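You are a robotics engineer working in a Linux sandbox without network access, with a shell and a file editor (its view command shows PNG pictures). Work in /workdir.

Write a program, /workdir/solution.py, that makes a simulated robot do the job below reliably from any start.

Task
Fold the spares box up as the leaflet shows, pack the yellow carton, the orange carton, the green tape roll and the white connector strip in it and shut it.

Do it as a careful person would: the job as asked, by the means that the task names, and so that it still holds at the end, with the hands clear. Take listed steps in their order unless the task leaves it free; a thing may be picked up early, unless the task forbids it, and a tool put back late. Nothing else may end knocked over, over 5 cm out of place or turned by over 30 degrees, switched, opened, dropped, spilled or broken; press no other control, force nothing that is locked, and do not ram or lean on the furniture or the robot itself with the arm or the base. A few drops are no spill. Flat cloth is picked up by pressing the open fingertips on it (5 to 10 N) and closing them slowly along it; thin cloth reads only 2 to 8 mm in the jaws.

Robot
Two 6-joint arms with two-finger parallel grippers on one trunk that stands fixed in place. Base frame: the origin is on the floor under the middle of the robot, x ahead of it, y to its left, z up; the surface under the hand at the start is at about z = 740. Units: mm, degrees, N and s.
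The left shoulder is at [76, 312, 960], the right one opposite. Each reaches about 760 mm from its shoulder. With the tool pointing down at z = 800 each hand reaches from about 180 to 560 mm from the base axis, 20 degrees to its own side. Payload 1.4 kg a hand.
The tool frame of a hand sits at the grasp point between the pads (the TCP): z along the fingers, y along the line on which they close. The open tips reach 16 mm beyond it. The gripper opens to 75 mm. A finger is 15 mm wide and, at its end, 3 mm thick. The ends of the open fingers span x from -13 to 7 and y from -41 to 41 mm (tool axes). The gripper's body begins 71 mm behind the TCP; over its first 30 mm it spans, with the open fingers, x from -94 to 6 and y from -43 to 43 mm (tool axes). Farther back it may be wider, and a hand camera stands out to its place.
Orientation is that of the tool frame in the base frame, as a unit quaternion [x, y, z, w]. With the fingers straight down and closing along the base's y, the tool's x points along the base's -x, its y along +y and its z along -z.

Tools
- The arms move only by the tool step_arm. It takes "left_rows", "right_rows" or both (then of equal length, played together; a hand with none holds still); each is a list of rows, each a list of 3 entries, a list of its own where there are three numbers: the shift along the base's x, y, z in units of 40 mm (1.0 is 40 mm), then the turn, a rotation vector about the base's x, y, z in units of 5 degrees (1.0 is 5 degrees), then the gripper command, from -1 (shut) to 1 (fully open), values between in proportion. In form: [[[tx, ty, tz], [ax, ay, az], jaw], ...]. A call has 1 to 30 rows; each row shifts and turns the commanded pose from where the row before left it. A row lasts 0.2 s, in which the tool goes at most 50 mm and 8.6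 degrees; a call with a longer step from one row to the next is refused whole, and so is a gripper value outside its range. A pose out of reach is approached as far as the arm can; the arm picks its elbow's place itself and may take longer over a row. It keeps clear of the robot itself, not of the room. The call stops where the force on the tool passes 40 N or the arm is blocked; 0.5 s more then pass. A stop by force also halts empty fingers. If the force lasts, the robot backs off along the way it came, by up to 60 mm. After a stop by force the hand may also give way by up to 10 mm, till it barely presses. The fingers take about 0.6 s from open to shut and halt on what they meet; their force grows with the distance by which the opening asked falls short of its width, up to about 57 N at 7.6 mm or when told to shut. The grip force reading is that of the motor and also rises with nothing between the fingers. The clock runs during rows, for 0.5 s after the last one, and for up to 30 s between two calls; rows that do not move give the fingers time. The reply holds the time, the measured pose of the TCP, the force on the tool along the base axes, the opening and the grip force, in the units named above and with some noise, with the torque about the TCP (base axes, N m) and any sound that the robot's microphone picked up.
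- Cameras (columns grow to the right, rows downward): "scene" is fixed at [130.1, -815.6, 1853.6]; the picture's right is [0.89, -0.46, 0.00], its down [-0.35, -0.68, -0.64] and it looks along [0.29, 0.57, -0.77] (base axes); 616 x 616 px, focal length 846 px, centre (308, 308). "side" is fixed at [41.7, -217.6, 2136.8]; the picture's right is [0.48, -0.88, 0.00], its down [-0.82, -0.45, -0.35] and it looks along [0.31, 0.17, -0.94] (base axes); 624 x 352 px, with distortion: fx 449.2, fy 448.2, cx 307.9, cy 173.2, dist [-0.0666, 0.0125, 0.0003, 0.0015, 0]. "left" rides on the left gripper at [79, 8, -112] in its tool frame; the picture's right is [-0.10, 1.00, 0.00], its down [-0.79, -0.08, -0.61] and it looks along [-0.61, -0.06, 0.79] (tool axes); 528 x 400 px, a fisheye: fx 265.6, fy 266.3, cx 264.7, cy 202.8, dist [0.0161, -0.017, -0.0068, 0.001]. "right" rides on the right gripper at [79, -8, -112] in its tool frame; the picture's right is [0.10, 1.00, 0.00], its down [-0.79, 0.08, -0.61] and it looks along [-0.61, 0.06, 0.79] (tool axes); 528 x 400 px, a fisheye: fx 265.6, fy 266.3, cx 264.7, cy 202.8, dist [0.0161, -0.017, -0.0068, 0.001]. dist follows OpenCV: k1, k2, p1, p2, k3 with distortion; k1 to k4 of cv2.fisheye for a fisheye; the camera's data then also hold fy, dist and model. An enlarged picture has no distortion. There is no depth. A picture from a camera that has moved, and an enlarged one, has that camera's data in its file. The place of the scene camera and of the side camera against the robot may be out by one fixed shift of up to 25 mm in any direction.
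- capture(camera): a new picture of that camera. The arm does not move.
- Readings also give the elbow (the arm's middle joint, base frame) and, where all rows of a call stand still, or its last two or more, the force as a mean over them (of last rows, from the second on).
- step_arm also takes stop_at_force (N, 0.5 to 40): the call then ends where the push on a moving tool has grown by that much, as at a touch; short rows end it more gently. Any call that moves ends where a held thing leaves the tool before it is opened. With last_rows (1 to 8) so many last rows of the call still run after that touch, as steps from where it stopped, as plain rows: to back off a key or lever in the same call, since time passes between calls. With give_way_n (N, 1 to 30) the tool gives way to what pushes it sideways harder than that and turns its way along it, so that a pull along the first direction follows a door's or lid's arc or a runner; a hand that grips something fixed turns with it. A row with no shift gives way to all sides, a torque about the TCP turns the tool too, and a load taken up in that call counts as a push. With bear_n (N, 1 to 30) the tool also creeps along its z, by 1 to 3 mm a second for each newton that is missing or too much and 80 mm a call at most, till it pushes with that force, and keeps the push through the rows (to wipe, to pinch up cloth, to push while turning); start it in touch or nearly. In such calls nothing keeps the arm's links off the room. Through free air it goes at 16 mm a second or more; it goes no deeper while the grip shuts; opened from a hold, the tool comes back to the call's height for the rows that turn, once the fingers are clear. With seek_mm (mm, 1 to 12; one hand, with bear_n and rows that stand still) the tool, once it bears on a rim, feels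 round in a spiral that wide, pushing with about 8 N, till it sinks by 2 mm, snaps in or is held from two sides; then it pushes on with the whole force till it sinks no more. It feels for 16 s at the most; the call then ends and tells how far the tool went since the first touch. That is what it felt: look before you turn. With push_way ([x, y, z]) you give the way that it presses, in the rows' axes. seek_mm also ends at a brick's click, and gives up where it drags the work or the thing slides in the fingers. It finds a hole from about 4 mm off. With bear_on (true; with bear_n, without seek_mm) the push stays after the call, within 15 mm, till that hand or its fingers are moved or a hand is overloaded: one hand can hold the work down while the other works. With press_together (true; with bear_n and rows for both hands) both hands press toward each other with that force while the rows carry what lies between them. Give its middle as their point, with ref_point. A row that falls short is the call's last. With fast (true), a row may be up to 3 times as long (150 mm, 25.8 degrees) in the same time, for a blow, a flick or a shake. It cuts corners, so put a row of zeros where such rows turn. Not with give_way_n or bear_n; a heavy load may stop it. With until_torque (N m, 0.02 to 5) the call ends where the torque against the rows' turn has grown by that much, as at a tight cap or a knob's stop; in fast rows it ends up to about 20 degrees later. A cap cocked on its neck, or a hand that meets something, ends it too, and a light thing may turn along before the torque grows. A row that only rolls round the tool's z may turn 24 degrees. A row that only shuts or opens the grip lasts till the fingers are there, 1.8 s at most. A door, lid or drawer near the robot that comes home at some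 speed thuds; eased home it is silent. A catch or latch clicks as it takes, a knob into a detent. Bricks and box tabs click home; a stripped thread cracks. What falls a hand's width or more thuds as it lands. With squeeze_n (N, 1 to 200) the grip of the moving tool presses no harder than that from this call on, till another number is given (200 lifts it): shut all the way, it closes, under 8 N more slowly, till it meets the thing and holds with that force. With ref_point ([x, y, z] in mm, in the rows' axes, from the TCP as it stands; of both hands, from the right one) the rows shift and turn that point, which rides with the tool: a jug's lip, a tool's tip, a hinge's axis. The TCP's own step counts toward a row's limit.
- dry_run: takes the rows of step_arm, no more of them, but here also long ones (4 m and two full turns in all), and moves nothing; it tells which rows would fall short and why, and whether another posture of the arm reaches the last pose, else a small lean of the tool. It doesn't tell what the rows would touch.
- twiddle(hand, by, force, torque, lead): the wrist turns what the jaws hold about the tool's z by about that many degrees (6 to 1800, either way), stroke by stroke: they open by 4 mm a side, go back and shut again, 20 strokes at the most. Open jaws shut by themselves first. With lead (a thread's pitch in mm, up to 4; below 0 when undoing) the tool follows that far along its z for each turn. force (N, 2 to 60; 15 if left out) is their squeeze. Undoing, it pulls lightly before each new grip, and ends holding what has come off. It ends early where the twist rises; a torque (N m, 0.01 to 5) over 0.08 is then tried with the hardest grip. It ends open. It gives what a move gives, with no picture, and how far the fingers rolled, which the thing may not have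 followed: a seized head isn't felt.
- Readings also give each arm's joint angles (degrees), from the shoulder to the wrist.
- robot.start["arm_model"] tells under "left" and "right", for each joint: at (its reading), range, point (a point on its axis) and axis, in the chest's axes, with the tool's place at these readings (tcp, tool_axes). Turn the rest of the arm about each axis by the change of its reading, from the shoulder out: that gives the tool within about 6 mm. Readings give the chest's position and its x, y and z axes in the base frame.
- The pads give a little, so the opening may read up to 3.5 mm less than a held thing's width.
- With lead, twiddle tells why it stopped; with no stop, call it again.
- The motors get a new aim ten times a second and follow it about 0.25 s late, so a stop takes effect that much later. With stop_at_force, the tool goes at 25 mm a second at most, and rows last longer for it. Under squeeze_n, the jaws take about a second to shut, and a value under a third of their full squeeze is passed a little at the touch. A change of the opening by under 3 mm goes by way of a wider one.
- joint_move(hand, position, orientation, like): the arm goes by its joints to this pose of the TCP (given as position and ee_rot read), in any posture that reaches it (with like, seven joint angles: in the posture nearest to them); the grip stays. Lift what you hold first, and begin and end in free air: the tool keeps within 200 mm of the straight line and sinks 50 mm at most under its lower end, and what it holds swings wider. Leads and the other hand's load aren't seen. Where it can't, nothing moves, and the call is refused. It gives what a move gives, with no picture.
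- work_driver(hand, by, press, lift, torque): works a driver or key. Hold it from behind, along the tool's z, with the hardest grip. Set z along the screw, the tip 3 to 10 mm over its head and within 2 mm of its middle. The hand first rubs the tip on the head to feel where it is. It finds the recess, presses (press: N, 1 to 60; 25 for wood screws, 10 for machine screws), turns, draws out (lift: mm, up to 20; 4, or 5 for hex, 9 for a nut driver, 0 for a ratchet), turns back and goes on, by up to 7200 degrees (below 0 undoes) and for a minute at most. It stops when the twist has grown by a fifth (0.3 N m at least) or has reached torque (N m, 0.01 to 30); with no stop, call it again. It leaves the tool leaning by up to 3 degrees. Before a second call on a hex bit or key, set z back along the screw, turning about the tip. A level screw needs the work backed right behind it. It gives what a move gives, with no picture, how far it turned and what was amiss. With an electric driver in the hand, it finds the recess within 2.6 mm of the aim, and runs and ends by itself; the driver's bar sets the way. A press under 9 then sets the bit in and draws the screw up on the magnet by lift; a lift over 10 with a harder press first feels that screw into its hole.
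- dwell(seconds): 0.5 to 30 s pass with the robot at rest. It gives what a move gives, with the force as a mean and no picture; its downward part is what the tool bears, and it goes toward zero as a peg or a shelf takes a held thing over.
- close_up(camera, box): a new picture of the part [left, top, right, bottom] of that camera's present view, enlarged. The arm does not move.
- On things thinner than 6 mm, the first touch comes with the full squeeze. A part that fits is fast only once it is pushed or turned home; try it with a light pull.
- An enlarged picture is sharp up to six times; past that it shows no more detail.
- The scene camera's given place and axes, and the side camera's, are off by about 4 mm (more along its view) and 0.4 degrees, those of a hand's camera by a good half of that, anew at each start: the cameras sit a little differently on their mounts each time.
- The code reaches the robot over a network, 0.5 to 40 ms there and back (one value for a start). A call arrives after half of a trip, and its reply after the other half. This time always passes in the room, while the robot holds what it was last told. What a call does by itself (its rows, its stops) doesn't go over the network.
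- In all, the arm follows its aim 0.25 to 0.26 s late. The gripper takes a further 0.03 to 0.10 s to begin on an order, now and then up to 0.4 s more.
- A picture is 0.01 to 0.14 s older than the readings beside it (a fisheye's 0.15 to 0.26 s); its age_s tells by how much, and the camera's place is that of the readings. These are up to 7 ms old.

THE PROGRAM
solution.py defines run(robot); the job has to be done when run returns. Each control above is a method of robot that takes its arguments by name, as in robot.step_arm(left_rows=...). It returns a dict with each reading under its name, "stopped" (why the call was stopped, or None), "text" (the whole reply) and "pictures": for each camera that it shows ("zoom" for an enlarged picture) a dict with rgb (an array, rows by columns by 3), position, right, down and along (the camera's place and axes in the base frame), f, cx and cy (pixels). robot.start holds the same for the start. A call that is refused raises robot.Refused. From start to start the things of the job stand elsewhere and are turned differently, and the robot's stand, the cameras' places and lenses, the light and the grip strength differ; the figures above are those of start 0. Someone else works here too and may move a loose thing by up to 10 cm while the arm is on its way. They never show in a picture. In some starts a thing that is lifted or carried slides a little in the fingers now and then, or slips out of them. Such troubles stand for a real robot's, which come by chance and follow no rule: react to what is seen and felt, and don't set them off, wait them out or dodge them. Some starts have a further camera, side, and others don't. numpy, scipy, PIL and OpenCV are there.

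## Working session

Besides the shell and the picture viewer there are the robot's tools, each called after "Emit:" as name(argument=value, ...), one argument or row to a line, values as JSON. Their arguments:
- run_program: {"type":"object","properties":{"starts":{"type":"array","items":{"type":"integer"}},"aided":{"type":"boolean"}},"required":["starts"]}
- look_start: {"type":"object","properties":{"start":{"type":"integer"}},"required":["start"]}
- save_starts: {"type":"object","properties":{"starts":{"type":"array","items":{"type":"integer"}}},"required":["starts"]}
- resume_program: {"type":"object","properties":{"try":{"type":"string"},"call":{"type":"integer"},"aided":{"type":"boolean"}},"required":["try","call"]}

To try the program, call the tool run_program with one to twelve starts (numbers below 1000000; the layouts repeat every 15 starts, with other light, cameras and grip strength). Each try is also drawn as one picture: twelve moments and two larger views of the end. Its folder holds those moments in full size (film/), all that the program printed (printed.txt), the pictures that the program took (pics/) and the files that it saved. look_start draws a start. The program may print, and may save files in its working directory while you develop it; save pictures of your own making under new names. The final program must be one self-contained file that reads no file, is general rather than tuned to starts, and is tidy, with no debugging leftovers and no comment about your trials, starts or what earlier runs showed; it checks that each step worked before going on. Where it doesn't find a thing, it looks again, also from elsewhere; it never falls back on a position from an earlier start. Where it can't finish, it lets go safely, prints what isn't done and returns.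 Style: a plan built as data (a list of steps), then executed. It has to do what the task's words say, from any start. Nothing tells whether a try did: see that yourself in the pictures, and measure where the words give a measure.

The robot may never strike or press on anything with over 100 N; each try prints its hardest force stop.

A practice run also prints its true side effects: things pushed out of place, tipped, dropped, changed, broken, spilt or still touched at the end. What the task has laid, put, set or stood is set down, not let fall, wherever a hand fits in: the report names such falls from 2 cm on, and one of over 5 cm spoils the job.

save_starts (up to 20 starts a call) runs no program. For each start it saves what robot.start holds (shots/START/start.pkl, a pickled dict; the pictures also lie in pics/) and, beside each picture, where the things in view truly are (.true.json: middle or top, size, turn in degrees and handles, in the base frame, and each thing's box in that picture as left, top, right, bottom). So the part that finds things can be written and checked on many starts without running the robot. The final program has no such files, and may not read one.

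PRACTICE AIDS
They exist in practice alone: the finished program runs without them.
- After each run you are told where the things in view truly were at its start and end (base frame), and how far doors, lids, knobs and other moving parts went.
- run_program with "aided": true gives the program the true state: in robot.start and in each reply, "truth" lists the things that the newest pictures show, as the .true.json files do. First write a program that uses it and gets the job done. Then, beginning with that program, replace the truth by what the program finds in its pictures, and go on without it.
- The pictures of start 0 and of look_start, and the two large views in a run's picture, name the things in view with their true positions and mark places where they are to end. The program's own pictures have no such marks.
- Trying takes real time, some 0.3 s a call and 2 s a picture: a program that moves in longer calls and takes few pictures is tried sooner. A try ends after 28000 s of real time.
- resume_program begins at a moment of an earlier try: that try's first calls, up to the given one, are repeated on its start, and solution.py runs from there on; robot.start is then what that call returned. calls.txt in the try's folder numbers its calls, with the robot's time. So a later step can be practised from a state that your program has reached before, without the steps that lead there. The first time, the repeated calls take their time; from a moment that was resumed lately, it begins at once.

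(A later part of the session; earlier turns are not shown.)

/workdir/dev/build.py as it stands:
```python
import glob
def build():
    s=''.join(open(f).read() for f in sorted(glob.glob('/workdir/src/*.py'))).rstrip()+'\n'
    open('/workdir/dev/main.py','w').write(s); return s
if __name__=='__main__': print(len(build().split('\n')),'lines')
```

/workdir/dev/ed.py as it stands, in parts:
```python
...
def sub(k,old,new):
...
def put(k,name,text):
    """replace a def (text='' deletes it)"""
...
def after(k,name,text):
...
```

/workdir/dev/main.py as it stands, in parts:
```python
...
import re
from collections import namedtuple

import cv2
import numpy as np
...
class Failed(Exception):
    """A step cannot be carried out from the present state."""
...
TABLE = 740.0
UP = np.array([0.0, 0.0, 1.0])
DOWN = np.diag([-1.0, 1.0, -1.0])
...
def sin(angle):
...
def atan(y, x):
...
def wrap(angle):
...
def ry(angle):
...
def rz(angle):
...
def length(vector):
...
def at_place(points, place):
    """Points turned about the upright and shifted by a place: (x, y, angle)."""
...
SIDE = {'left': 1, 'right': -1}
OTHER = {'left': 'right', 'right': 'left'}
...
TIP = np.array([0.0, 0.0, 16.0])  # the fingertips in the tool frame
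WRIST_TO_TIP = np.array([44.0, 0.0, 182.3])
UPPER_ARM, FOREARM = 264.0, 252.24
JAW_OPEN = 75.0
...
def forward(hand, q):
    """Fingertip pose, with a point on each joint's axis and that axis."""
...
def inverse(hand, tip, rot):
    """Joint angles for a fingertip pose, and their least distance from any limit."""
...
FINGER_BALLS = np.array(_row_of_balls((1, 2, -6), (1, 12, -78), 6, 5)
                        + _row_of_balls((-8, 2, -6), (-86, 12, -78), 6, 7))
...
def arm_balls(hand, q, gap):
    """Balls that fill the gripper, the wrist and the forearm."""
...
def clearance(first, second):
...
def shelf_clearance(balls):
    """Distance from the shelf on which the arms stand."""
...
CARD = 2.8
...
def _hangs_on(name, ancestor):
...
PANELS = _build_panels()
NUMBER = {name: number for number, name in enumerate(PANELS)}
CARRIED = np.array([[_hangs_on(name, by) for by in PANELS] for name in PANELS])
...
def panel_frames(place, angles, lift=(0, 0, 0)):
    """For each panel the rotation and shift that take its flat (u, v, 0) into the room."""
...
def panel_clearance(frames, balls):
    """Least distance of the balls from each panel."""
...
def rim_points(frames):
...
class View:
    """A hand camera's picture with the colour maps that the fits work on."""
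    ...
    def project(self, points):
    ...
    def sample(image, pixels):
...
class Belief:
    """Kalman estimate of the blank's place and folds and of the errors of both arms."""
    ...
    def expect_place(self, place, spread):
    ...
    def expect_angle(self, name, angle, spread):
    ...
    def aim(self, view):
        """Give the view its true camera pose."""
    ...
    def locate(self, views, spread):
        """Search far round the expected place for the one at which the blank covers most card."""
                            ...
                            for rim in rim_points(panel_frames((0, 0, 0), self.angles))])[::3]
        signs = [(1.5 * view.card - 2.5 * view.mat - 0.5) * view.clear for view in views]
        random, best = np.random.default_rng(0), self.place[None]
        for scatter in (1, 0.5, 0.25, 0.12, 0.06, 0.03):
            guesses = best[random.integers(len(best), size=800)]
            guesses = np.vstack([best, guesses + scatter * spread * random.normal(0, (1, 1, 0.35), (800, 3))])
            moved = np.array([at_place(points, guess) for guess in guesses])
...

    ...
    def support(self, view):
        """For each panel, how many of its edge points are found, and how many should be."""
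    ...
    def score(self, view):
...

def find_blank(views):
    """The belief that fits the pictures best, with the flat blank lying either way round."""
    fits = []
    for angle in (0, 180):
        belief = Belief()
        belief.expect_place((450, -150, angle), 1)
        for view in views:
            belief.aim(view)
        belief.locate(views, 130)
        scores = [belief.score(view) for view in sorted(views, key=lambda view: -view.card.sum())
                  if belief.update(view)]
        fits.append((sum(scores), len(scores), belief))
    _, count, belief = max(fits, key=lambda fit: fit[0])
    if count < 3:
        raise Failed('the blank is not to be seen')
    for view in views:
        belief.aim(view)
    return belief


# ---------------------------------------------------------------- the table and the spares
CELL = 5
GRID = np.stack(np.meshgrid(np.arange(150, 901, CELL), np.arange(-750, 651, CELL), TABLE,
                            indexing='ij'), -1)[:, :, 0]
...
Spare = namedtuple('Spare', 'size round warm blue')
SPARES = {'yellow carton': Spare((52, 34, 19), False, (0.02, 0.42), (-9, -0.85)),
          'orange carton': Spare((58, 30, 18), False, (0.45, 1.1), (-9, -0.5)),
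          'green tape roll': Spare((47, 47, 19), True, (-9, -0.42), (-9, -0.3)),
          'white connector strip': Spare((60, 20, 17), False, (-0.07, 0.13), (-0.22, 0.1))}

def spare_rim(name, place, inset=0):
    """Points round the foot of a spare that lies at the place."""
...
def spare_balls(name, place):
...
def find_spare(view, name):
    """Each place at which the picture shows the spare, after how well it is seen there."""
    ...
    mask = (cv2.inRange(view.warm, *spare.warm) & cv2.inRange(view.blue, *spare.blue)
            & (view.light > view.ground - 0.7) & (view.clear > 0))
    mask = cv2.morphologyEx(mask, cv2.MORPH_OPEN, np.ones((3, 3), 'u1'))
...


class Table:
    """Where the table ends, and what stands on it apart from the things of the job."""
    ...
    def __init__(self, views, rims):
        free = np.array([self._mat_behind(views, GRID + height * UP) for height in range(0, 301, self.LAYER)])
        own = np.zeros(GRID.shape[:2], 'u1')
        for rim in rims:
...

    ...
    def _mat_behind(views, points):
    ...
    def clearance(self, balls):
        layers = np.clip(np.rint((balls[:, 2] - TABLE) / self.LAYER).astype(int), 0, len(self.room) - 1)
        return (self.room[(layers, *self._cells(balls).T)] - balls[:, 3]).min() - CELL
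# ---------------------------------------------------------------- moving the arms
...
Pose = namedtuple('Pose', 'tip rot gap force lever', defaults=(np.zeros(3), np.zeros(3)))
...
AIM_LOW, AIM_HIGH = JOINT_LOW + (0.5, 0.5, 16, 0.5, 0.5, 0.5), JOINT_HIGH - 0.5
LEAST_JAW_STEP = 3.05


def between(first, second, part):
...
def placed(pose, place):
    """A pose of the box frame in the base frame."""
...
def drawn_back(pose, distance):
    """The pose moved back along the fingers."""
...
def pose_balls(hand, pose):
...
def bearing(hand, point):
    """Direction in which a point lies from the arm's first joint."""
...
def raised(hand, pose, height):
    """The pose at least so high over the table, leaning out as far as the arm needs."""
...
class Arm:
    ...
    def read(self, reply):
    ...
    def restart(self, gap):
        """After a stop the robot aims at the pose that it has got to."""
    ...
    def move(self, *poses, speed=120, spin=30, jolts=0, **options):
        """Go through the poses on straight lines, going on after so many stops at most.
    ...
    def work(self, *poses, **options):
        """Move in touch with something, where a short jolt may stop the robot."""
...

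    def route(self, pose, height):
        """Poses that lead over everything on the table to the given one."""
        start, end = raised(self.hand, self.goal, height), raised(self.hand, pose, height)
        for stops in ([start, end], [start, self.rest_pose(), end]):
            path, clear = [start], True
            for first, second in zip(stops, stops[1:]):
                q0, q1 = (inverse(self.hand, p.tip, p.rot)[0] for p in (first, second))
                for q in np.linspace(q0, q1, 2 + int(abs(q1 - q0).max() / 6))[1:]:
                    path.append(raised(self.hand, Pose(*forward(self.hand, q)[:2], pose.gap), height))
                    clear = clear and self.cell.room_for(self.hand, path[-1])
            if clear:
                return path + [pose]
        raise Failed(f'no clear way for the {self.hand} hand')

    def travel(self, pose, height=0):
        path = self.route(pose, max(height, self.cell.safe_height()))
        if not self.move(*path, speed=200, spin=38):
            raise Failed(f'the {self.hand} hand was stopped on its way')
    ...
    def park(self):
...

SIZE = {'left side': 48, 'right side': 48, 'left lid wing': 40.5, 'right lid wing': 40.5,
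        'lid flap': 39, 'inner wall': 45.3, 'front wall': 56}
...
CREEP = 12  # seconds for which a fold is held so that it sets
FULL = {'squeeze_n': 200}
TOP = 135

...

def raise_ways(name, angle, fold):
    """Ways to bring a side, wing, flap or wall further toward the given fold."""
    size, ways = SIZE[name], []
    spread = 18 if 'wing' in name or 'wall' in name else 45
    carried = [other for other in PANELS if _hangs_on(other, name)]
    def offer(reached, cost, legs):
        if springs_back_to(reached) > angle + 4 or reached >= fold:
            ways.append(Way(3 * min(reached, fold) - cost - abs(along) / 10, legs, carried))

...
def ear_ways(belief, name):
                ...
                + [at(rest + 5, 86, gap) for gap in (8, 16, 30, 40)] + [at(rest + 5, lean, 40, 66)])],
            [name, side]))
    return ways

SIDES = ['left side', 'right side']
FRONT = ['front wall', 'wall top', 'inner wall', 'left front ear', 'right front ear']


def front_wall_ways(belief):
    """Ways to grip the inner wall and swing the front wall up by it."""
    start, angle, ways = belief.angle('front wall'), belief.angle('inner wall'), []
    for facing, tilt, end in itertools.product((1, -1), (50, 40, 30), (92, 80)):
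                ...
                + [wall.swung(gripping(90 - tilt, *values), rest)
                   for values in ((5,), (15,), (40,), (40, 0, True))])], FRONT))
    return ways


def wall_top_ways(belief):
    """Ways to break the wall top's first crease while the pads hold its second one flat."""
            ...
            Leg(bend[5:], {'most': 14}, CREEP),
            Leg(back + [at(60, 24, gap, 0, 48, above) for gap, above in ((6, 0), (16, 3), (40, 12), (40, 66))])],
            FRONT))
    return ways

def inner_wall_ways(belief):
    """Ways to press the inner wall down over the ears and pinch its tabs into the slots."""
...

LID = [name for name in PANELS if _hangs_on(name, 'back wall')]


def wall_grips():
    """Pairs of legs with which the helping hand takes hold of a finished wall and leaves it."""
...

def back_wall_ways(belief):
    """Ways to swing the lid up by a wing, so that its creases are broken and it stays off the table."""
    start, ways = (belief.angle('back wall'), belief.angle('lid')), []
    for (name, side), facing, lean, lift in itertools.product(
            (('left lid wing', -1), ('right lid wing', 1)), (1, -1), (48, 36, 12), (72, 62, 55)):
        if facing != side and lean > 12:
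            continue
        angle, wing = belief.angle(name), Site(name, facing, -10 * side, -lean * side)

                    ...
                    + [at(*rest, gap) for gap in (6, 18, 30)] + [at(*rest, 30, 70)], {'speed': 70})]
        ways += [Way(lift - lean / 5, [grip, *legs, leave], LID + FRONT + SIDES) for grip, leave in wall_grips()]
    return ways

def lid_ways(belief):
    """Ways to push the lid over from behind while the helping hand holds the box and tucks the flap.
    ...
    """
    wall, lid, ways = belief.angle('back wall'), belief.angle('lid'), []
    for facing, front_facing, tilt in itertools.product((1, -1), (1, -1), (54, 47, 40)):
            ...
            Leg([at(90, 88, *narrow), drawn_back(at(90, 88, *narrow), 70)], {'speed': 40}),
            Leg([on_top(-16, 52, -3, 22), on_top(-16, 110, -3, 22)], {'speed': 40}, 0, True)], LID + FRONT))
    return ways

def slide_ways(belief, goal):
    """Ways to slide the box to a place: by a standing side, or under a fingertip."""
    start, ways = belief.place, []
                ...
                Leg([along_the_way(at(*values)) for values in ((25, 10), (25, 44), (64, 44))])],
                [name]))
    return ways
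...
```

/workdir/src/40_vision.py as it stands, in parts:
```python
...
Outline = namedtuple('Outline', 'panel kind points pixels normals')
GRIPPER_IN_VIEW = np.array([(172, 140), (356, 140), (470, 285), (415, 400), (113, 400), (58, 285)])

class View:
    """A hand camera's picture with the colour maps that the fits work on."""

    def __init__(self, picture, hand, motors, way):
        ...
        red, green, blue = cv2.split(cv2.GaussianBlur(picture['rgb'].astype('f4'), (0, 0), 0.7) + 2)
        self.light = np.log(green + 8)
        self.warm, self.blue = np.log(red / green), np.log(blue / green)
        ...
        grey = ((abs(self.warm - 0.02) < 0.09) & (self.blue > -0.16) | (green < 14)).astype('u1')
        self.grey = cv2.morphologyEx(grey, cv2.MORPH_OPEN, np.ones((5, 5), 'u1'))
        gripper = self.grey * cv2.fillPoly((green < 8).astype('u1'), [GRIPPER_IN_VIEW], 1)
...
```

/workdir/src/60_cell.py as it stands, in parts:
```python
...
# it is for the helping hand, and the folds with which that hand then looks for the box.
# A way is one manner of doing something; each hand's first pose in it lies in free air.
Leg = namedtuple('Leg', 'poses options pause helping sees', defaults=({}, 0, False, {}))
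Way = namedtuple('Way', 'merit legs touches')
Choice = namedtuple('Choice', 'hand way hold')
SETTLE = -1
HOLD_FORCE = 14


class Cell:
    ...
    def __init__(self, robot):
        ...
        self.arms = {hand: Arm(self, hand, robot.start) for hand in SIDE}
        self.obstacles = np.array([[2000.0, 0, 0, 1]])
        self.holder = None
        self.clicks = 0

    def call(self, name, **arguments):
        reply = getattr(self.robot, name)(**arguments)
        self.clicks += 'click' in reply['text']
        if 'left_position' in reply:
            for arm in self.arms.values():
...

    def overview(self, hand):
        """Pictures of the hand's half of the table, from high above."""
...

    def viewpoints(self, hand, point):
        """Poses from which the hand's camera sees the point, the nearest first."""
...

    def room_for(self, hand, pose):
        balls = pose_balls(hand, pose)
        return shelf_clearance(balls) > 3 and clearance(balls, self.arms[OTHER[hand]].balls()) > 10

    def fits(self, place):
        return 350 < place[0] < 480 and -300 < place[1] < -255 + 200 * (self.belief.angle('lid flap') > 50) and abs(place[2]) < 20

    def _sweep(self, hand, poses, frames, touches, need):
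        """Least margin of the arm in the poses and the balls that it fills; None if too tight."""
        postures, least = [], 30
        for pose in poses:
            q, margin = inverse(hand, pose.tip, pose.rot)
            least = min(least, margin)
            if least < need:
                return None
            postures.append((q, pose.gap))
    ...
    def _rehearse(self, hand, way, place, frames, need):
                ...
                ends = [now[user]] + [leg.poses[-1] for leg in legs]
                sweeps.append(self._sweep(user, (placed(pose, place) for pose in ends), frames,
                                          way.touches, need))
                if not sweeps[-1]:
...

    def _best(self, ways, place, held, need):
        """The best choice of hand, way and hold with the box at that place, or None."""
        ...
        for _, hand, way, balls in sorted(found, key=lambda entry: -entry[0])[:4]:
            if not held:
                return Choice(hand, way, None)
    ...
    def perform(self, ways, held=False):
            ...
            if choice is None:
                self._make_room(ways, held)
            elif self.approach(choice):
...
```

```bash
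cd /workdir/dev && python3 - <<'EOF'
from ed import *
s=open('/workdir/src/40_vision.py').read()
a=s.index("        self.light = np.log(green + 8)"); b=s.index("        self.grey = cv2")
s=s[:a]+'''        tones = np.log([red / green, blue / green, green + 8])
        greenish = tones[:, (abs(tones[0] + 0.2) < 0.13) & (green > 25)]
        self.warm, self.blue, self.light = tones - np.median(
            np.c_[greenish, np.transpose([MAT_TONES] * 300)], axis=1).astype('f4')[:, None, None]
        self.card = (abs(self.warm - 0.44) < 0.16) & (self.blue > -0.5) & (self.warm - self.blue > 0.39)
        self.mat = (abs(self.warm) < 0.12) & (abs(self.blue) < 0.12)
        self.brown = 2.5 * red - 1.5 * green
        grey = ((abs(self.warm - 0.21) < 0.09) & (self.blue > 0.04) | (green < 14)).astype('u1')
'''+s[b:]
s=s.replace("GRIPPER_IN_VIEW = ","MAT_TONES = (-0.18, -0.2, 4.7)\nGRIPPER_IN_VIEW = ",1)
s=s.replace('''with the colour maps that the fits work on."""''','''with its colours as logarithms, taken against those of the mat."""''')
open('/workdir/src/40_vision.py','w').write(s)
sub('45',"(0.02, 0.42), (-9, -0.85)","(0.15, 0.52), (-9, -0.5)")
sub('45',"(0.45, 1.1), (-9, -0.5)","(0.56, 1.05), (-9, -0.3)")
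sub('45',"(-9, -0.42), (-9, -0.3)","(-9, -0.2), (-9, -0.12)")
sub('45',"(-0.07, 0.13), (-0.22, 0.1)","(0.11, 0.3), (-0.04, 0.2)")
sub('45',"view.light > view.ground - 0.7","view.light > -1")
EOF
python3 st.py '084*'
```

```text
Traceback (most recent call last):
  File "/workdir/dev/st.py", line 10, in <module>
    B=find_blank(V); b=T['spares box']; e=B.place-[*b['centre'][:2],b['yaw']]; e[2]=wrap(e[2]); t1=time.time(); out=[]; P={}
  File "/workdir/dev/main.py", line 631, in find_blank
    raise Failed('the blank is not to be seen')
main.Failed: the blank is not to be seen
```

```bash
cd /workdir/dev && cat > t.py <<'EOF'
import sys,glob; sys.path.insert(0,'/workdir/dev')
import build; build.build()
from wrap import *
L=load('084_start0'); V=[View(l['pic'],l['hand'],l['motors'],l['way']) for l in L]
B=Belief(); B.expect_place((450,-150,0),1); [B.aim(v) for v in V]; B.locate(V,130); print(B.place)
ims=[]
for v,l in zip(V,L):
    im=draw(l['pic']['rgb'],B,v); im[v.card]//=np.array([1,2,1],'u1'); im[v.mat]//=np.array([2,1,2],'u1'); ims.append(cv2.resize(im,None,fx=.6,fy=.6))
for v in sorted(V,key=lambda v:-v.card.sum()): print(B.update(v),B.place,B.support(v).sum(1))
cv2.imwrite('a.png',np.vstack([np.hstack(ims[:5]),np.hstack(ims[5:])]))
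EOF
python3 t.py
```

```text
[ 449.8  -73.9 -159.6]
False [ 449.8  -73.9 -159.6] [ 71.  300.5]
False [ 449.8  -73.9 -159.6] [ 50.  340.5]
False [ 449.8  -73.9 -159.6] [ 52.  336.5]
False [ 449.8  -73.9 -159.6] [ 89.5 338.5]
False [ 449.8  -73.9 -159.6] [ 34.5 381.5]
False [ 449.8  -73.9 -159.6] [ 36. 225.]
False [ 449.8  -73.9 -159.6] [ 49. 300.]
False [ 449.8  -73.9 -159.6] [0. 0.]
False [ 449.8  -73.9 -159.6] [ 34.  219.5]
True [ 443.2  -71.5 -160. ] [42. 55.]
```

```bash
cd /workdir/dev && python3 - <<'EOF'
from ed import *
put('40','find_blank','''
def find_blank(views):
    """The belief that fits the pictures best, with the flat blank lying either way round."""
    rough, fits = Belief(), []
    rough.expect_place((*np.mean([view.eye[:2] for view in views], 0), 0), 1)
    rough.locate(views, 200)
    for place in (rough.place, (*at_place(np.array([0, 137, 0]), rough.place)[:2], rough.place[2] + 180)):
        belief = Belief()
        belief.expect_place(place, 1)
        belief.locate(views, 20)
        scores = [belief.score(view) for view in sorted(views, key=lambda view: length(view.eye[:2] - place[:2]))
                  if belief.update(view)]
        fits.append((sum(scores), len(scores), belief))
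    _, count, belief = max(fits, key=lambda fit: fit[0])
    if count < 3:
        raise Failed('the blank is not to be seen')
    for view in views:
        belief.aim(view)
    return belief
''')
sub('40',"        random, best = np.random.default_rng(0), self.place[None]\n","        random, best = np.random.default_rng(0), self.place[None]\n        for view in views:\n            self.aim(view)\n")
EOF
python3 st.py '084*'
```

```text
0 [-6.3  0.5  0.2] y 5/5 q7(-6,-2,-1)|o 7/7 q7(-5,-1,1)|g 4/4 q5(-7,-2,48)|w 2/2 q5(-6,0,0) t 4 0 1
1 [0.9 4.6 0.3] y 5/5 q7(-2,4,0)|o 6/6 q8(0,1,2)|g 3/3 q6(-1,7,-62)|w 2/2 q7(-7,7,1) t 4 0 1Traceback (most recent call last):
  File "/workdir/dev/st.py", line 10, in <module>
    B=find_blank(V); b=T['spares box']; e=B.place-[*b['centre'][:2],b['yaw']]; e[2]=wrap(e[2]); t1=time.time(); out=[]; P={}
  File "/workdir/dev/main.py", line 633, in find_blank
    raise Failed('the blank is not to be seen')
main.Failed: the blank is not to be seen
```

```bash
cd /workdir/dev && cat > t.py <<'EOF'
import sys,glob; sys.path.insert(0,'/workdir/dev')
import build; build.build()
from wrap import *
os.chdir('/tmp')
_l=Belief.locate
def loc(s,v,sp): _l(s,v,sp); print('loc',sp,s.place)
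Belief.locate=loc
_u=Belief.update
def upd(s,v): r=_u(s,v); print(int(r),s.support(v).sum(1).astype(int),end=' '); return r
Belief.update=upd
L=load('084_start2'); V=[View(l['pic'],l['hand'],l['motors'],l['way']) for l in L]
find_blank(V)
EOF
python3 t.py 2>&1 | grep -v '^  '
```

```text
loc 200 [671.2 -90.2 101.7]
loc 20 [672.9 -90.6 102. ]
0 [ 16 265] 0 [  4 197] 0 [0 0] 0 [ 20 260] 0 [ 15 239] 0 [ 18 307] 0 [ 22 216] 0 [ 15 133] 0 [0 0] 0 [  9 151] loc 20 [628.2 -76.2 -82.2]
0 [ 12 235] 0 [ 10 239] 0 [0 0] 0 [  2 220] 0 [ 36 223] 0 [ 24 295] 0 [ 11 242] 0 [ 5 97] 0 [0 0] 0 [  0 130] Traceback (most recent call last):
main.Failed: the blank is not to be seen
```

```bash
cd /workdir/dev && python3 - <<'EOF'
from ed import *
sub('40',"(1.5 * view.card - 2.5 * view.mat - 0.5) * view.clear","((view.card - 0.35) * view.clear).astype('f4')")
EOF
python3 st.py '084*'
```

```text
0 [-6.3  0.6  0.3] y 5/5 q7(-6,-2,-1)|o 7/7 q7(-6,-1,1)|g 4/4 q5(-7,-1,-63)|w 2/2 q5(-6,0,0) t 4 0 1
1 [0.9 4.5 0.3] y 5/5 q7(-2,3,0)|o 6/6 q8(0,1,2)|g 3/3 q6(-1,7,-61)|w 2/2 q7(-7,7,1) t 3 0 1
2 [-8.9 -6.5 -0.7] y 1/1 q4(-1,-11,-3)|o 4/4 q5(-3,-9,0)|g 7/7 q7(-2,-3,-24)|w 2/2 q4(-1,-10,-1) t 3 0 1
3 [-2.8  2.9  0.7] y 4/5 q9(-3,0,0) BAD2@567,353|o 5/5 q6(-3,1,1)|g 6/6 q8(-3,0,-44)|w 2/2 q5(-3,11,1) t 3 0 1
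4 [-9.   7.8  0.1] y 6/6 q9(-13,5,1)|o 6/6 q7(-9,1,1)|g 5/5 q6(-14,0,4)|w 3/3 q6(-12,1,1) t 3 0 1
5 [-0.6 -7.2 -1.2] y 5/5 q9(9,-6,-1)|o 5/5 q6(3,-11,0)|g 3/3 q6(10,-7,-34)|w 1/1 q5(7,-7,0) t 3 0 1
6 [-3.1  5.8  1.2] y 5/5 q7(-11,1,2)|o 2/2 q8(-9,1,1)|g 6/6 q6(-7,1,67)|w 2/2 q6(-11,7,2) t 3 0 1
7 [ 3.4 -2.4 -1.2] y 4/4 q7(13,-4,-1)|o 5/5 q8(10,-3,0)|g 3/3 q7(8,1,-67)|w 2/2 q6(7,-6,0) t 3 0 1
```

View /workdir/dev/a.png

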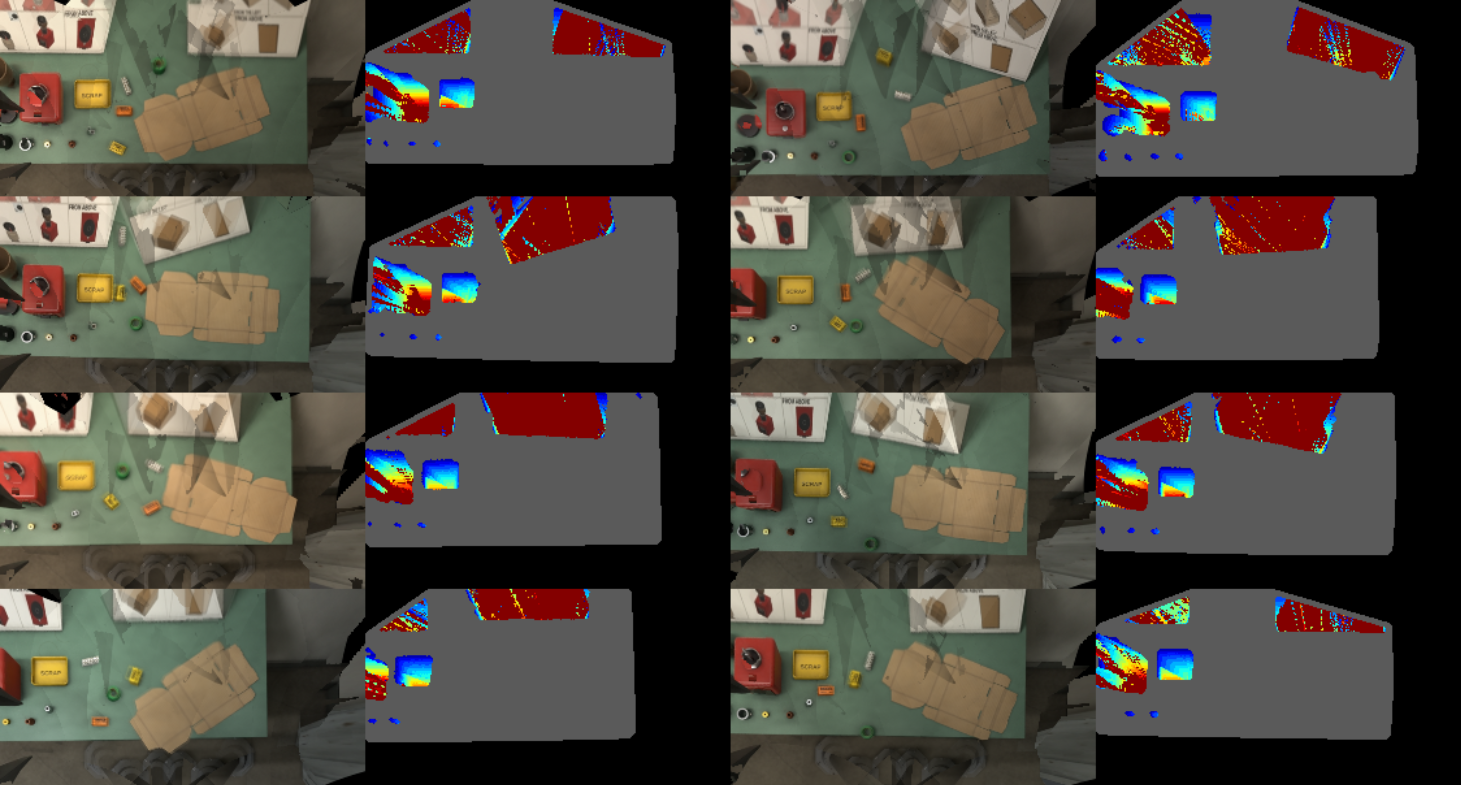

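```bash
cd /workdir/dev && cp -r ../src /tmp/src_bak2 && python3 - <<'EOF'
from ed import *
# ---- table
put('45','_mat_behind','')
sub('45',"        free = np.array([self._mat_behind(views, GRID + height * UP) for height in range(0, 301, self.LAYER)])\n",
"""        mats = [ndimage.binary_opening(view.mat, iterations=2).astype('f4') for view in views]
        free = np.array([sum(view.sample(mat, view.project(GRID + height * UP)) for view, mat in zip(views, mats))
                         > 0.5 for height in range(0, 301, self.LAYER)])
""")
sub('45',"- balls[:, 3]).min() - CELL","- balls[:, 3]).min() - 8")
# ---- belief
after('40','angle','''
    def bend(self, name):
        """A panel's angle together with that of the narrow panel that leads to it, if any."""
        return self.angle(name) + (name in ('inner wall', 'lid') and self.angle(PANELS[name].parent))
''')
# ---- arm
put('50','route','''
    def route(self, pose, height):
        """Poses that lead over everything on the table to the given one."""
        ends = [raised(self.hand, end, height) for end in (self.goal, pose)]
        root = np.array([60, 300 * SIDE[self.hand], TABLE + height + 150])
        need = min(5, *(self.cell.room_for(self.hand, end) - 3 for end in ends))
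        for detour in ([], [end._replace(tip=0.7 * end.tip + 0.3 * root) for end in ends], [self.rest_pose()]):
            with contextlib.suppress(Failed):
                stops = [raised(self.hand, stop, height) for stop in (ends[0], *detour, ends[1])]
                joints = [inverse(self.hand, stop.tip, stop.rot)[0] for stop in stops]
                path = [raised(self.hand, Pose(*forward(self.hand, q)[:2], pose.gap), height)
                        for first, second in zip(joints, joints[1:])
                        for q in np.linspace(first, second, 2 + int(abs(second - first).max() / 6))[1:]]
                if all(self.cell.room_for(self.hand, step) >= need for step in path):
                    return [ends[0], *path, pose]
        raise Failed(f'no clear way for the {self.hand} hand')
''')
after('50','park','''
    def withdraw(self):
        """End any push, open the jaws a little and back away."""
        self.restart(self.asked_gap)
        loose = self.goal._replace(gap=min(self.gap + 20, JAW_OPEN))
        with contextlib.suppress(Failed):
            self.move(loose, loose, drawn_back(loose, 50), speed=60, jolts=3, **FULL)
        self.park()
''')
sub('50',"LEAST_JAW_STEP = 3.05\n","LEAST_JAW_STEP = 3.05\nFULL = {'squeeze_n': 200}\n"); sub('70',"FULL = {'squeeze_n': 200}\n","")
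# ---- cell
s=open('/workdir/src/60_cell.py').read()
a=s.index("# A way is one manner"); b=s.index("Choice = ")
s=s[:a]+'''Leg = namedtuple('Leg', 'poses options pause helping sees', defaults=({}, 0, False, {}))
# A way is one manner of doing something; each hand's first pose in it lies in free air. It names
# the panels that may be touched, the angles that it should leave the folded panels at, those of
# the panels that move along, and whether the other hand has to hold the blank down.
Way = namedtuple('Way', 'merit legs touches folds moves held', defaults=({}, {}, False))
'''+s[b:]
open('/workdir/src/60_cell.py','w').write(s)
sub('60',"        self.obstacles = np.array([[2000.0, 0, 0, 1]])\n","        self.table = None\n        self.loose = {}  # places of the spares on the table\n        self.packed = {}  # places of the spares in the box, in its frame\n")
sub('60',"        self.clicks = 0\n",""); sub('60',"        self.clicks += 'click' in reply['text']\n","")
put('60','look','''
    def note_spares(self, views):
        """Take the spares' places from the pictures that show them best. Gives their names."""
        seen, box = set(), self.belief.place
        for name in SPARES:
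            quality, place = max((found for view in views for found in find_spare(view, name)),
                                 key=lambda found: found[0], default=(0, None))
            if quality > 3:
                seen.add(name)
                self.forget_spare(name)
                within = (place - box) @ rz(box[2])
                if abs(within[:2]).max() < 80:
                    self.packed[name] = within
                else:
                    self.loose[name] = place
        return seen

    def forget_spare(self, name):
        self.loose.pop(name, None)
        self.packed.pop(name, None)

    def look(self, hand, folded=(), astray=0):
        """Whether the blank, and each folded panel, is found from where the hand is."""
        view, place = self.picture(hand), self.belief.place
        matched = self.belief.update(view, folded)
        if astray and not matched:
            self.belief.locate([view], astray)
            matched = self.belief.update(view, folded)
        if not matched:
            self.belief.expect_place(place, 14)
            return False
        self.note_spares([view])
        found, due = self.belief.support(view) @ CARRIED
        return all(found[NUMBER[name]] >= max(5, 0.45 * due[NUMBER[name]]) for name in folded)
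''')
after('60','overview','''
    def survey(self):
        """Find the flat blank and the spares, and map the table."""
        for arm in self.arms.values():
            arm.travel(arm.rest_pose(), 200)
        views = [view for hand in SIDE for view in self.overview(hand)]
        self.belief = find_blank(views)
        self.note_spares(views)
        self.table = Table(views, rim_points(self.belief.frames())
                           + [spare_rim(*spare) for spare in self.loose.items()])
''')
put('60','viewpoints','''
    def viewpoints(self, hand, name):
        """Poses from which the hand's camera sees a face of the panel, the nearest first."""
        frames, rot = self.belief.frames(), self.arms[hand].goal.rot
        point, normal = rim_points(frames)[NUMBER[name]].mean(0), frames[0][NUMBER[name]][:, 2] * (1, 1, 0)
        now = wrap(atan(-rot[1, 0], -rot[0, 0]) - bearing(hand, point))
        for roll, above in ((np.clip(now, -100, 100), 10), (0, 30), (75, 60), (-75, 60), (20, 130)):
            rot = rz(bearing(hand, point) + roll) @ DOWN
            aside = 79 * normal @ rot[:, 0]
            shift = normal * math.copysign(max(0, 70 - abs(aside)), aside)
            with contextlib.suppress(Failed):
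                pose = raised(hand, Pose(point + shift, rot, JAW_OPEN), self.safe_height() + above)
                if self.room_for(hand, pose) > 5 and self.arms[hand].route(pose, self.safe_height()):
                    yield pose
''')
put('60','inspect','''
    def inspect(self, hand, *folded):
        """Find the box anew after it was handled, and the angles of the named panels."""
        for pose in self.viewpoints(hand, folded[0] if folded else 'base'):
            self.arms[hand].travel(pose)
            self.belief.expect_place(self.belief.place, 14)
            if self.look(hand, folded, 50):
                return
        raise Failed(f'the {folded[0] if folded else "box"} is not to be seen')
''')
put('60','room_for','''
    def room_for(self, hand, pose):
        """How far an arm on its way is from the robot itself and from tall things."""
        balls = pose_balls(hand, pose)
        return min(shelf_clearance(balls) + 2, clearance(balls, self.arms[OTHER[hand]].balls()) - 5,
                   self.table.clearance(balls) if self.table else math.inf)

    def spares(self, box):
        """The places of all spares with the box at the given one."""
        return {**self.loose, **{name: box + rz(box[2]) @ place for name, place in self.packed.items()}}

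    def room_round(self, balls, spares):
        return min([self.table.clearance(balls)]
                   + [clearance(balls, spare_balls(*spare)) for spare in spares.items()])
''')
put('60','fits','''
    def _room_at(self, place):
        """Below zero, the box would meet something at that place or hang too far over the edge."""
        rims = rim_points(panel_frames(place, self.belief.angles))
        return min(self.room_round(np.pad(np.vstack(rims), ((0, 0), (0, 1))), self.loose) - 5,
                   self.table.margin(rims[NUMBER['base']]) + 10, self.table.margin(rims[NUMBER['lid']]) + 60)
''')
put('60','_sweep','''
    def sweep(self, hand, poses, frames, touches, need):
        """Least margin of the arm in the poses and the balls that it fills; None if too tight."""
        postures, least = [], 30
        for pose in poses:
            q, margin = inverse(hand, pose.tip, pose.rot)
            least = min(least, margin)
            if least < need:
                return None
            postures.append((q, pose.gap))
        balls = np.vstack([arm_balls(hand, *posture) for posture in postures])
        body = balls[balls[:, 3] > FINGER_BALLS[0, 3]]
        others = [name not in touches for name in PANELS]
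        spares = {name: place for name, place in self.loose.items() if name not in touches}
        least = min(least, shelf_clearance(balls), self.room_round(balls, spares),
                    self.table.margin(balls[balls[:, 2] < TABLE + 9]) - 3,
                    (body[:, 2] - body[:, 3]).min() - TABLE,
                    panel_clearance(frames, body)[others].min() + 4,
                    (panel_clearance(frames, balls[balls[:, 2] > TABLE + 18])[others].min() - 3) * 2 + need)
        return (least, balls) if least >= need else None
''')
s=open('/workdir/src/60_cell.py').read().replace('self._sweep(','self.sweep(').replace("                                          way.touches, need))","                                         way.touches, need))")
s=s.replace("def _best(self, ways, place, held, need)","def _best(self, ways, place, need)").replace("            if not held:","            if not way.held:")
open('/workdir/src/60_cell.py','w').write(s)
put('60','perform','''
    def _carry_out(self, choice, goal=None):
        """Go the chosen way and see what came of it. False if the box was not where it was thought."""
        if not self.approach(choice):
            return False
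        hand, way, _ = choice
        self.follow(hand, way.legs, self.belief.place)
        for name, angle in {**way.moves, **way.folds}.items():
            self.belief.expect_angle(name, angle, 4)
        if goal is not None:
            self.belief.expect_place(goal, 8)
        if not self.holder:
            self.arms[OTHER[hand]].park()
        self.inspect(hand, *way.folds)
        return True

    def perform(self, ways):
        """Do one of the ways, first moving the box if none is open."""
        for _ in range(6):
            choice = self._best(ways, self.belief.place, 5)
            if choice is None:
                self._make_room(ways)
            elif self._carry_out(choice):
                return
        raise Failed('the box does not come within reach')
''')
put('60','_make_room','''
    def _make_room(self, ways):
        """Slide the box to the nearest place at which one of the ways is open."""
        start = self.belief.place
        tightest = min(0, self._room_at(start) - 3)
        steps = np.array(list(itertools.product(range(-160, 101, 20), range(-240, 241, 30), range(-48, 49, 8))))
        for step in sorted(steps, key=lambda step: length(step * (1, 1, 2.5))):
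            goal = start + step
            if (self._room_at(goal) >= 0 and self._best(ways, goal, 10)
                    and all(self._room_at(place) >= tightest for place in np.linspace(start, goal, 8))):
                choice = self._best(slide_ways(self.belief, goal), start, 4)
                if choice:
                    self._carry_out(choice, goal)
                    return
        raise Failed('there is no place for the box from which the step can be done')
''')
# ---- folds
sub('70',"def raise_ways(name, angle, fold):","def raise_ways(belief, name, fold):")
sub('70',"    size, ways = SIZE[name], []\n","    size, angle, ways = SIZE[name], belief.angle(name), []\n")
sub('70',"abs(along) / 10, legs, carried))","abs(along) / 10, legs, carried,\n                            {name: springs_back_to(reached)}))")
sub('70',"            [name, side]))","            [name, side], {name: rest}, {side: belief.angle(side)}, True))")
sub('70',"def front_wall_ways(belief):","def front_wall_ways(belief, name):")
sub('70',"start, angle, ways = belief.angle('front wall'), belief.angle('inner wall'), []","start, angle, ways = belief.angle(name), belief.bend('inner wall'), []")
sub('70',"(40, 0, True))])], FRONT))","(40, 0, True))])],\n            FRONT, {name: rest - 8}, {'inner wall': belief.angle('inner wall')}, True))")
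sub('70',"def wall_top_ways(belief):","def wall_top_ways(belief, name):")
sub('70',"(40, 66))])],\n            FRONT))","(40, 66))])],\n            FRONT, {name: 24}, {'front wall': wall, 'wall top': 37}, True))")
put('70','inner_wall_ways','''
def inner_wall_ways(belief, name):
    """Ways to press the inner wall down over the ears, pinch it upright and push its tabs home.

    The hand leans along the wall for that, so that the edge of its body bears on the wall top.
    """
    wall, start, ways = belief.angle(name), belief.bend('inner wall'), []
    for facing, lean in itertools.product((1, -1), (20, 8)):
        site = Site(name, facing, 55 * facing)

        def at(fold, bend, tilt=lean, gap=68, press=0, above=0):
            top = fold + min(90, 0.6 * bend)
            out, up = (48.5 * f(fold) + 7 * f(top) + 35 * f(fold + bend)
                       + (CARD / 2 + above) * f(fold + bend - 90) for f in (cos, sin))
            return site.pose(out, up + CARD / 2, tilt, gap, -gap / 2, press, -gap / 2)

        def astride(aside, up, press):
            pose = Site(name, facing, 55 * facing, aside * facing).pose(-3.5, up, 0, 10, 0, press)
            return pose._replace(lever=PALM)

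        bend = max(start, 76)
        push = [at(*angles) for angles in np.linspace((wall, start), (72, bend), 5)]
        over = [at(*angles, press=press) for *angles, press in np.linspace((72, bend, 2), (74, 140, 10), 9)]
        back = [at(fold, 140, lean, gap, 10) for fold, gap in np.linspace((76, 60), (90, 32), 6)]
        shut = [at(90, *values, 10) for values in ((148, lean * 0.8, 27), (156, lean * 0.6, 22),
                                                   (164, lean * 0.3, 18), (172, 0, 14), (180, -4, 10))]
        home = [astride(*values) for values in ((15, 7, 0), (26, 13, 8), (26, 13, 18), (26, 13, 25), (26, 13, 32))]
        ways.append(Way(lean, [
            Leg([at(wall, start, above=above) for above in (40, 12)], {'speed': 60}, SETTLE),
            Leg(push + over[:1], {'speed': 40, **FULL}),
            Leg(over, {'most': 14}),
            *[Leg([pose]) for pose in back[1::2] + shut + home],
            Leg([astride(20, 13, 0)] + [site.pose(-3.5, up, 0, gap) for up, gap in ((18, 16), (25, 40), (70, 40))])],
            FRONT + SIDES + ['base'], {name: 89.5, 'inner wall': 102},
            {'wall top': 77, **dict.fromkeys(SIDES + EARS[:2], 89)}, True))
    return ways
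''')
sub('70',"SIDES = ['left side', 'right side']\nFRONT = ['front wall', 'wall top', 'inner wall', 'left front ear', 'right front ear']\n\n\n","")
sub('70',"LID = [name for name in PANELS if _hangs_on(name, 'back wall')]\n\n\n","")
sub('70',"SIZE = {'left side'","""SIDES = ['left side', 'right side']
EARS = ['left front ear', 'right front ear', 'left back ear', 'right back ear']
WINGS = ['left lid wing', 'right lid wing']
FRONT = ['front wall', 'wall top', 'inner wall', *EARS[:2]]
LID = ['back wall', 'lid', 'lid flap', *WINGS]
SIZE = {'left side'""")
sub('20',"WRIST_TO_TIP = ","PALM = np.array([-94.0, 0.0, -87.0])  # the far edge of the gripper's body, from the fingertips\nWRIST_TO_TIP = ")
sub('70',"def back_wall_ways(belief):","def back_wall_ways(belief, name):")
sub('70',"""    start, ways = (belief.angle('back wall'), belief.angle('lid')), []
    for (name, side), facing, lean, lift in itertools.product(
            (('left lid wing', -1), ('right lid wing', 1)), (1, -1), (48, 36, 12), (72, 62, 55)):""","""    start, ways = (belief.angle('back wall'), belief.angle(name)), []
    for side, facing, lean, lift in itertools.product((1, -1), (1, -1), (48, 36, 12), (72, 62, 55)):""")
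sub('70',"belief.angle(name), Site(name, facing, -10 * side, -lean * side)","belief.angle(WINGS[side > 0]), Site(WINGS[side > 0], facing, -10 * side, -lean * side)")
sub('70',"LID + FRONT + SIDES) for grip, leave in wall_grips()]","LID + FRONT + SIDES, {name: 17, 'back wall': 12})\n                 for grip, leave in wall_grips()]")
sub('70',"def lid_ways(belief):","def lid_ways(belief, name):")
sub('70',"belief.angle('back wall'), belief.angle('lid'), []","belief.angle('back wall'), belief.angle(name), []")
sub('70',"0, True)], LID + FRONT))","0, True)],\n            LID + FRONT, {name: 93}, {'back wall': 88, 'lid flap': 85, **dict.fromkeys(WINGS + EARS[2:], 90)}))")
sub('70',"                [name]))","                [name], moves={name: angle}))")
sub('70','"""Ways to slide the box to a place: by a standing side, or under a fingertip."""','"""Ways to slide the box to a place by a standing side."""')
EOF
cat > ../src/75_pack.py <<'EOF'


# ---------------------------------------------------------------- carrying the spares

# The hand's turn against the spare, its lean about the line of the jaws, and how far short of the
# spare's middle it grips.
Grip = namedtuple('Grip', 'hand name turn lean short')
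SQUEEZE = {'squeeze_n': 25}


def grip_width(grip):
    return SPARES[grip.name].size[grip.turn % 180 != 90]


def grip_pose(grip, place, play, above=0):
    """The hand round a spare at the place, with so much play between them."""
    rot = rz(place[2] + grip.turn)
    tip = np.array([*place[:2], TABLE + 3.5 + 8 * sin(grip.lean) + above]) - grip.short * rot[:, 0]
    return Pose(tip, rot @ ry(-grip.lean) @ DOWN, np.clip(grip_width(grip) + play, 0, JAW_OPEN))


def sighting_pose(grip, place):
    """A pose near the grip from which the camera sees the whole spare."""
    pose = grip_pose(grip, place, JAW_OPEN)
    return pose._replace(tip=pose.tip - pose.rot @ (25, 0, 60))


def open_grips(cell, name, leans):
    """The grips that a hand can take on a loose spare, each after its merit."""
    place, frames, round_ = cell.loose[name], cell.belief.frames(), SPARES[name].round
    for hand, angle, lean, short in itertools.product(SIDE, range(0, 360, 30 if round_ else 90), leans, (0, 16)):
        grip = Grip(hand, name, angle, lean, short)
        if not short or lean > 40 and angle % 180 == 0 and not round_:
            sweep = cell.sweep(hand, [grip_pose(grip, place, 20), sighting_pose(grip, place)], frames, [name], 1)
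            if sweep:
                yield min(sweep[0], 15) - lean / 4 - grip_width(grip) / 4 - short / 4, grip


def places_in_box(cell, name):
    """Free places for a spare, clear of where the wings and the flap go in, each after its merit."""
    for place in itertools.product((-42, -21, 0, 21, 42), (-30, -20, 6, 34, 44), range(0, 360, 30)):
        rim = spare_rim(name, place)
        if abs(rim[:, 0]).max() < 73 and abs(rim[:, 1] - 7).max() < 62 and all(
                clearance(spare_balls(name, place), spare_balls(*other)) > 8 for other in cell.packed.items()):
            yield abs(place[0]) + abs(place[1] - 7) - np.ptp(rim[:, 1]) / 3, np.array(place)


def places_between_hands(cell, name):
    """Free places on the table that both hands reach, each after its merit."""
    others = {other: place for other, place in cell.loose.items() if other != name}
    for x, y in itertools.product(range(280, 561, 35), range(-210, 281, 35)):
        ball = np.array([[x, y, TABLE + 5, 35]])
        room = min(cell.room_round(ball, others), panel_clearance(cell.belief.frames(), ball).min(),
                   cell.table.margin(ball) - 20, 45)
        if room > 15 and length(cell.loose[name][:2] - (x, y)) > 30:
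            for angle in range(0, 360, 30):
                yield room / 2 - math.hypot(x - 60, abs(y) + 300) / 3, np.array([x, y, angle])


def best_carry(cell, into_box):
    """The best grip and goal for one of the loose spares, or None."""
    box, frames, options = cell.belief.place * into_box, cell.belief.frames(), []
    for name in cell.loose:
        goals = list((places_in_box if into_box else places_between_hands)(cell, name))
        grips = open_grips(cell, name, (0, 12, 24, 34) if into_box else (0, 15, 30, 40, 46))
        options += [(merit + worth, grip, goal) for merit, grip in grips for worth, goal in goals]
    for _, grip, goal in sorted(options, key=lambda option: -option[0]):
        poses = (placed(grip_pose(grip, goal, 14, above - TABLE), box) for above in (CARD, 70))
        sweep = cell.sweep(grip.hand, poses, frames, [grip.name], 6)
        others = {name: place for name, place in cell.spares(cell.belief.place).items() if name != grip.name}
        if sweep and cell.room_round(sweep[1], others) > 1:
            return grip, goal, into_box
    return None


def holds(arm, grip):
    return abs(arm.gap - grip_width(grip)) < 7


def pick_up(cell, grip):
    """Take a spare. False if it lies elsewhere by now or does not come into the grip."""
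    arm, place = cell.arms[grip.hand], cell.loose[grip.name]
    cell.arms[OTHER[grip.hand]].park()
    arm.travel(sighting_pose(grip, place))
    view = cell.picture(grip.hand)
    cell.belief.aim(view)
    cell.forget_spare(grip.name)
    cell.note_spares([view])
    shift = cell.loose.get(grip.name, place + 100) - place
    shift[2] = 0 if SPARES[grip.name].round else wrap(2 * shift[2]) / 2
    if length(shift) > 20:
        return False
    place = place + shift
    arm.work(drawn_back(grip_pose(grip, place, 20), 26))
    arm.settle()
    arm.work(grip_pose(grip, place, 20), speed=40)
    arm.work(*[grip_pose(grip, place, -JAW_OPEN)] * 5, **SQUEEZE)
    taken = holds(arm, grip)
    pose = arm.goal if taken else grip_pose(grip, place, 20)
    arm.move(pose, drawn_back(pose, 40), speed=60)
    return taken and holds(arm, grip)


def set_down(cell, grip, goal, into_box):
    """Carry the held spare to a place in the box or on the table, and let go of it there."""
    arm = cell.arms[grip.hand]

    def at(play, above):
        return placed(grip_pose(grip, goal, play, above + CARD * into_box - TABLE), cell.belief.place * into_box)

    arm.travel(at(-JAW_OPEN, 67))
    if into_box:
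        cell.belief.expect_place(cell.belief.place, 8)
        if not cell.look(grip.hand, astray=40):
            raise Failed('the box is not under the hand')
    arm.work(at(-JAW_OPEN, 26), speed=60)
    arm.settle()
    arm.work(at(-JAW_OPEN, -2), speed=30)
    cell.forget_spare(grip.name)
    arm.work(*[at(14, -1)] * 3, at(14, 67), speed=60)


def find_again(cell, hand, place):
    """Look for the spares that are not accounted for: round the place first, then everywhere."""
    def views():
        for roll in (0, 80, -80):
            point = np.array([*place[:2], TABLE])
            rot = rz(bearing(hand, point) + roll) @ DOWN
            with contextlib.suppress(Failed):
                pose = raised(hand, Pose(point - 45 * rot[:, 0], rot, JAW_OPEN), cell.safe_height())
                if cell.room_for(hand, pose) > 5:
                    cell.arms[hand].travel(pose)
                    yield cell.picture(hand)
        for user in (hand, OTHER[hand]):
            yield from cell.overview(user)

    for view in views():
        cell.belief.update(view)
        cell.note_spares([view])
        missing = [name for name in SPARES if name not in cell.spares(cell.belief.place)]
        if not missing:
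            return
    raise Failed(f'the {missing[0]} is not to be seen')
EOF
cat > ../src/80_steps.py <<'EOF'


# ---------------------------------------------------------------- the steps

def fold(cell, names, least, ways_for):
    """Work on the panels until each is seen to stay at the least angle or more."""
    for attempt in itertools.count():
        due = [name for name in names if cell.belief.bend(name) < least]
        if not due:
            return
        if attempt == 5 * len(names):
            raise Failed(f'the {due[0]} does not stay folded')
        cell.perform([way for name in due for way in ways_for(cell.belief, name)])


def pack(cell):
    """Set the spares down in the box, first bringing nearer those that no hand can take there."""
    hand, place = 'left', cell.belief.place
    cell.let_go()
    for _ in range(5 * len(SPARES)):
        if len(cell.spares(place)) < len(SPARES):
            find_again(cell, hand, place)
        if not cell.loose:
            return
        carry = best_carry(cell, True) or best_carry(cell, False)
        if not carry:
            raise Failed(f'no hand can take the {next(iter(cell.loose))}')
        grip, goal, into_box = carry
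        hand, place = grip.hand, cell.loose[grip.name]
        if pick_up(cell, grip):
            try:
                set_down(cell, grip, goal, into_box)
            except Failed:
                cell.forget_spare(grip.name)
                if holds(cell.arms[hand], grip):
                    set_down(cell, grip, place, False)
                    raise
            place = cell.belief.place if into_box else goal
    raise Failed('the spares do not stay in the hand')


def recover(cell):
    """Let go of everything and take both hands away."""
    for hand in sorted(SIDE, key=lambda hand: hand == cell.holder):
        with contextlib.suppress(Failed):
            cell.arms[hand].withdraw()
    cell.holder = None


Step = namedtuple('Step', 'task action arguments', defaults=((),))
PLAN = [
    Step('find the blank and the spares', Cell.survey),
    Step('fold both sides up', fold, (SIDES, 70, partial(raise_ways, fold=135))),
    Step('turn the four ears in', fold, (EARS, 68, ear_ways)),
    Step('lift the edge of the inner wall', fold, (['inner wall'], 17, partial(raise_ways, fold=48))),
    Step('raise the front wall', fold, (['front wall'], 35, front_wall_ways)),
    Step('bend the wall top over', fold, (['inner wall'], 46, wall_top_ways)),
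    Step('roll the inner wall in until its tabs hold', fold, (['front wall'], 84, inner_wall_ways)),
    Step('fold the lid wings up', fold, (WINGS, 84, partial(raise_ways, fold=160))),
    Step('fold the lid flap up', fold, (['lid flap'], 52, partial(raise_ways, fold=105))),
    Step('pack the four spares', pack),
    Step('raise the back wall and the lid', fold, (['lid'], 18, back_wall_ways)),
    Step('shut the lid with its wings and its flap inside', fold, (['lid'], 174, lid_ways)),
]


def run(robot):
    cell = Cell(robot)
EOF
python3 - <<'EOF'
from ed import *
sub('10','from collections import namedtuple\n','from collections import namedtuple\nfrom functools import partial\n')
EOF
python3 build.py
```

```text
1876 lines
```

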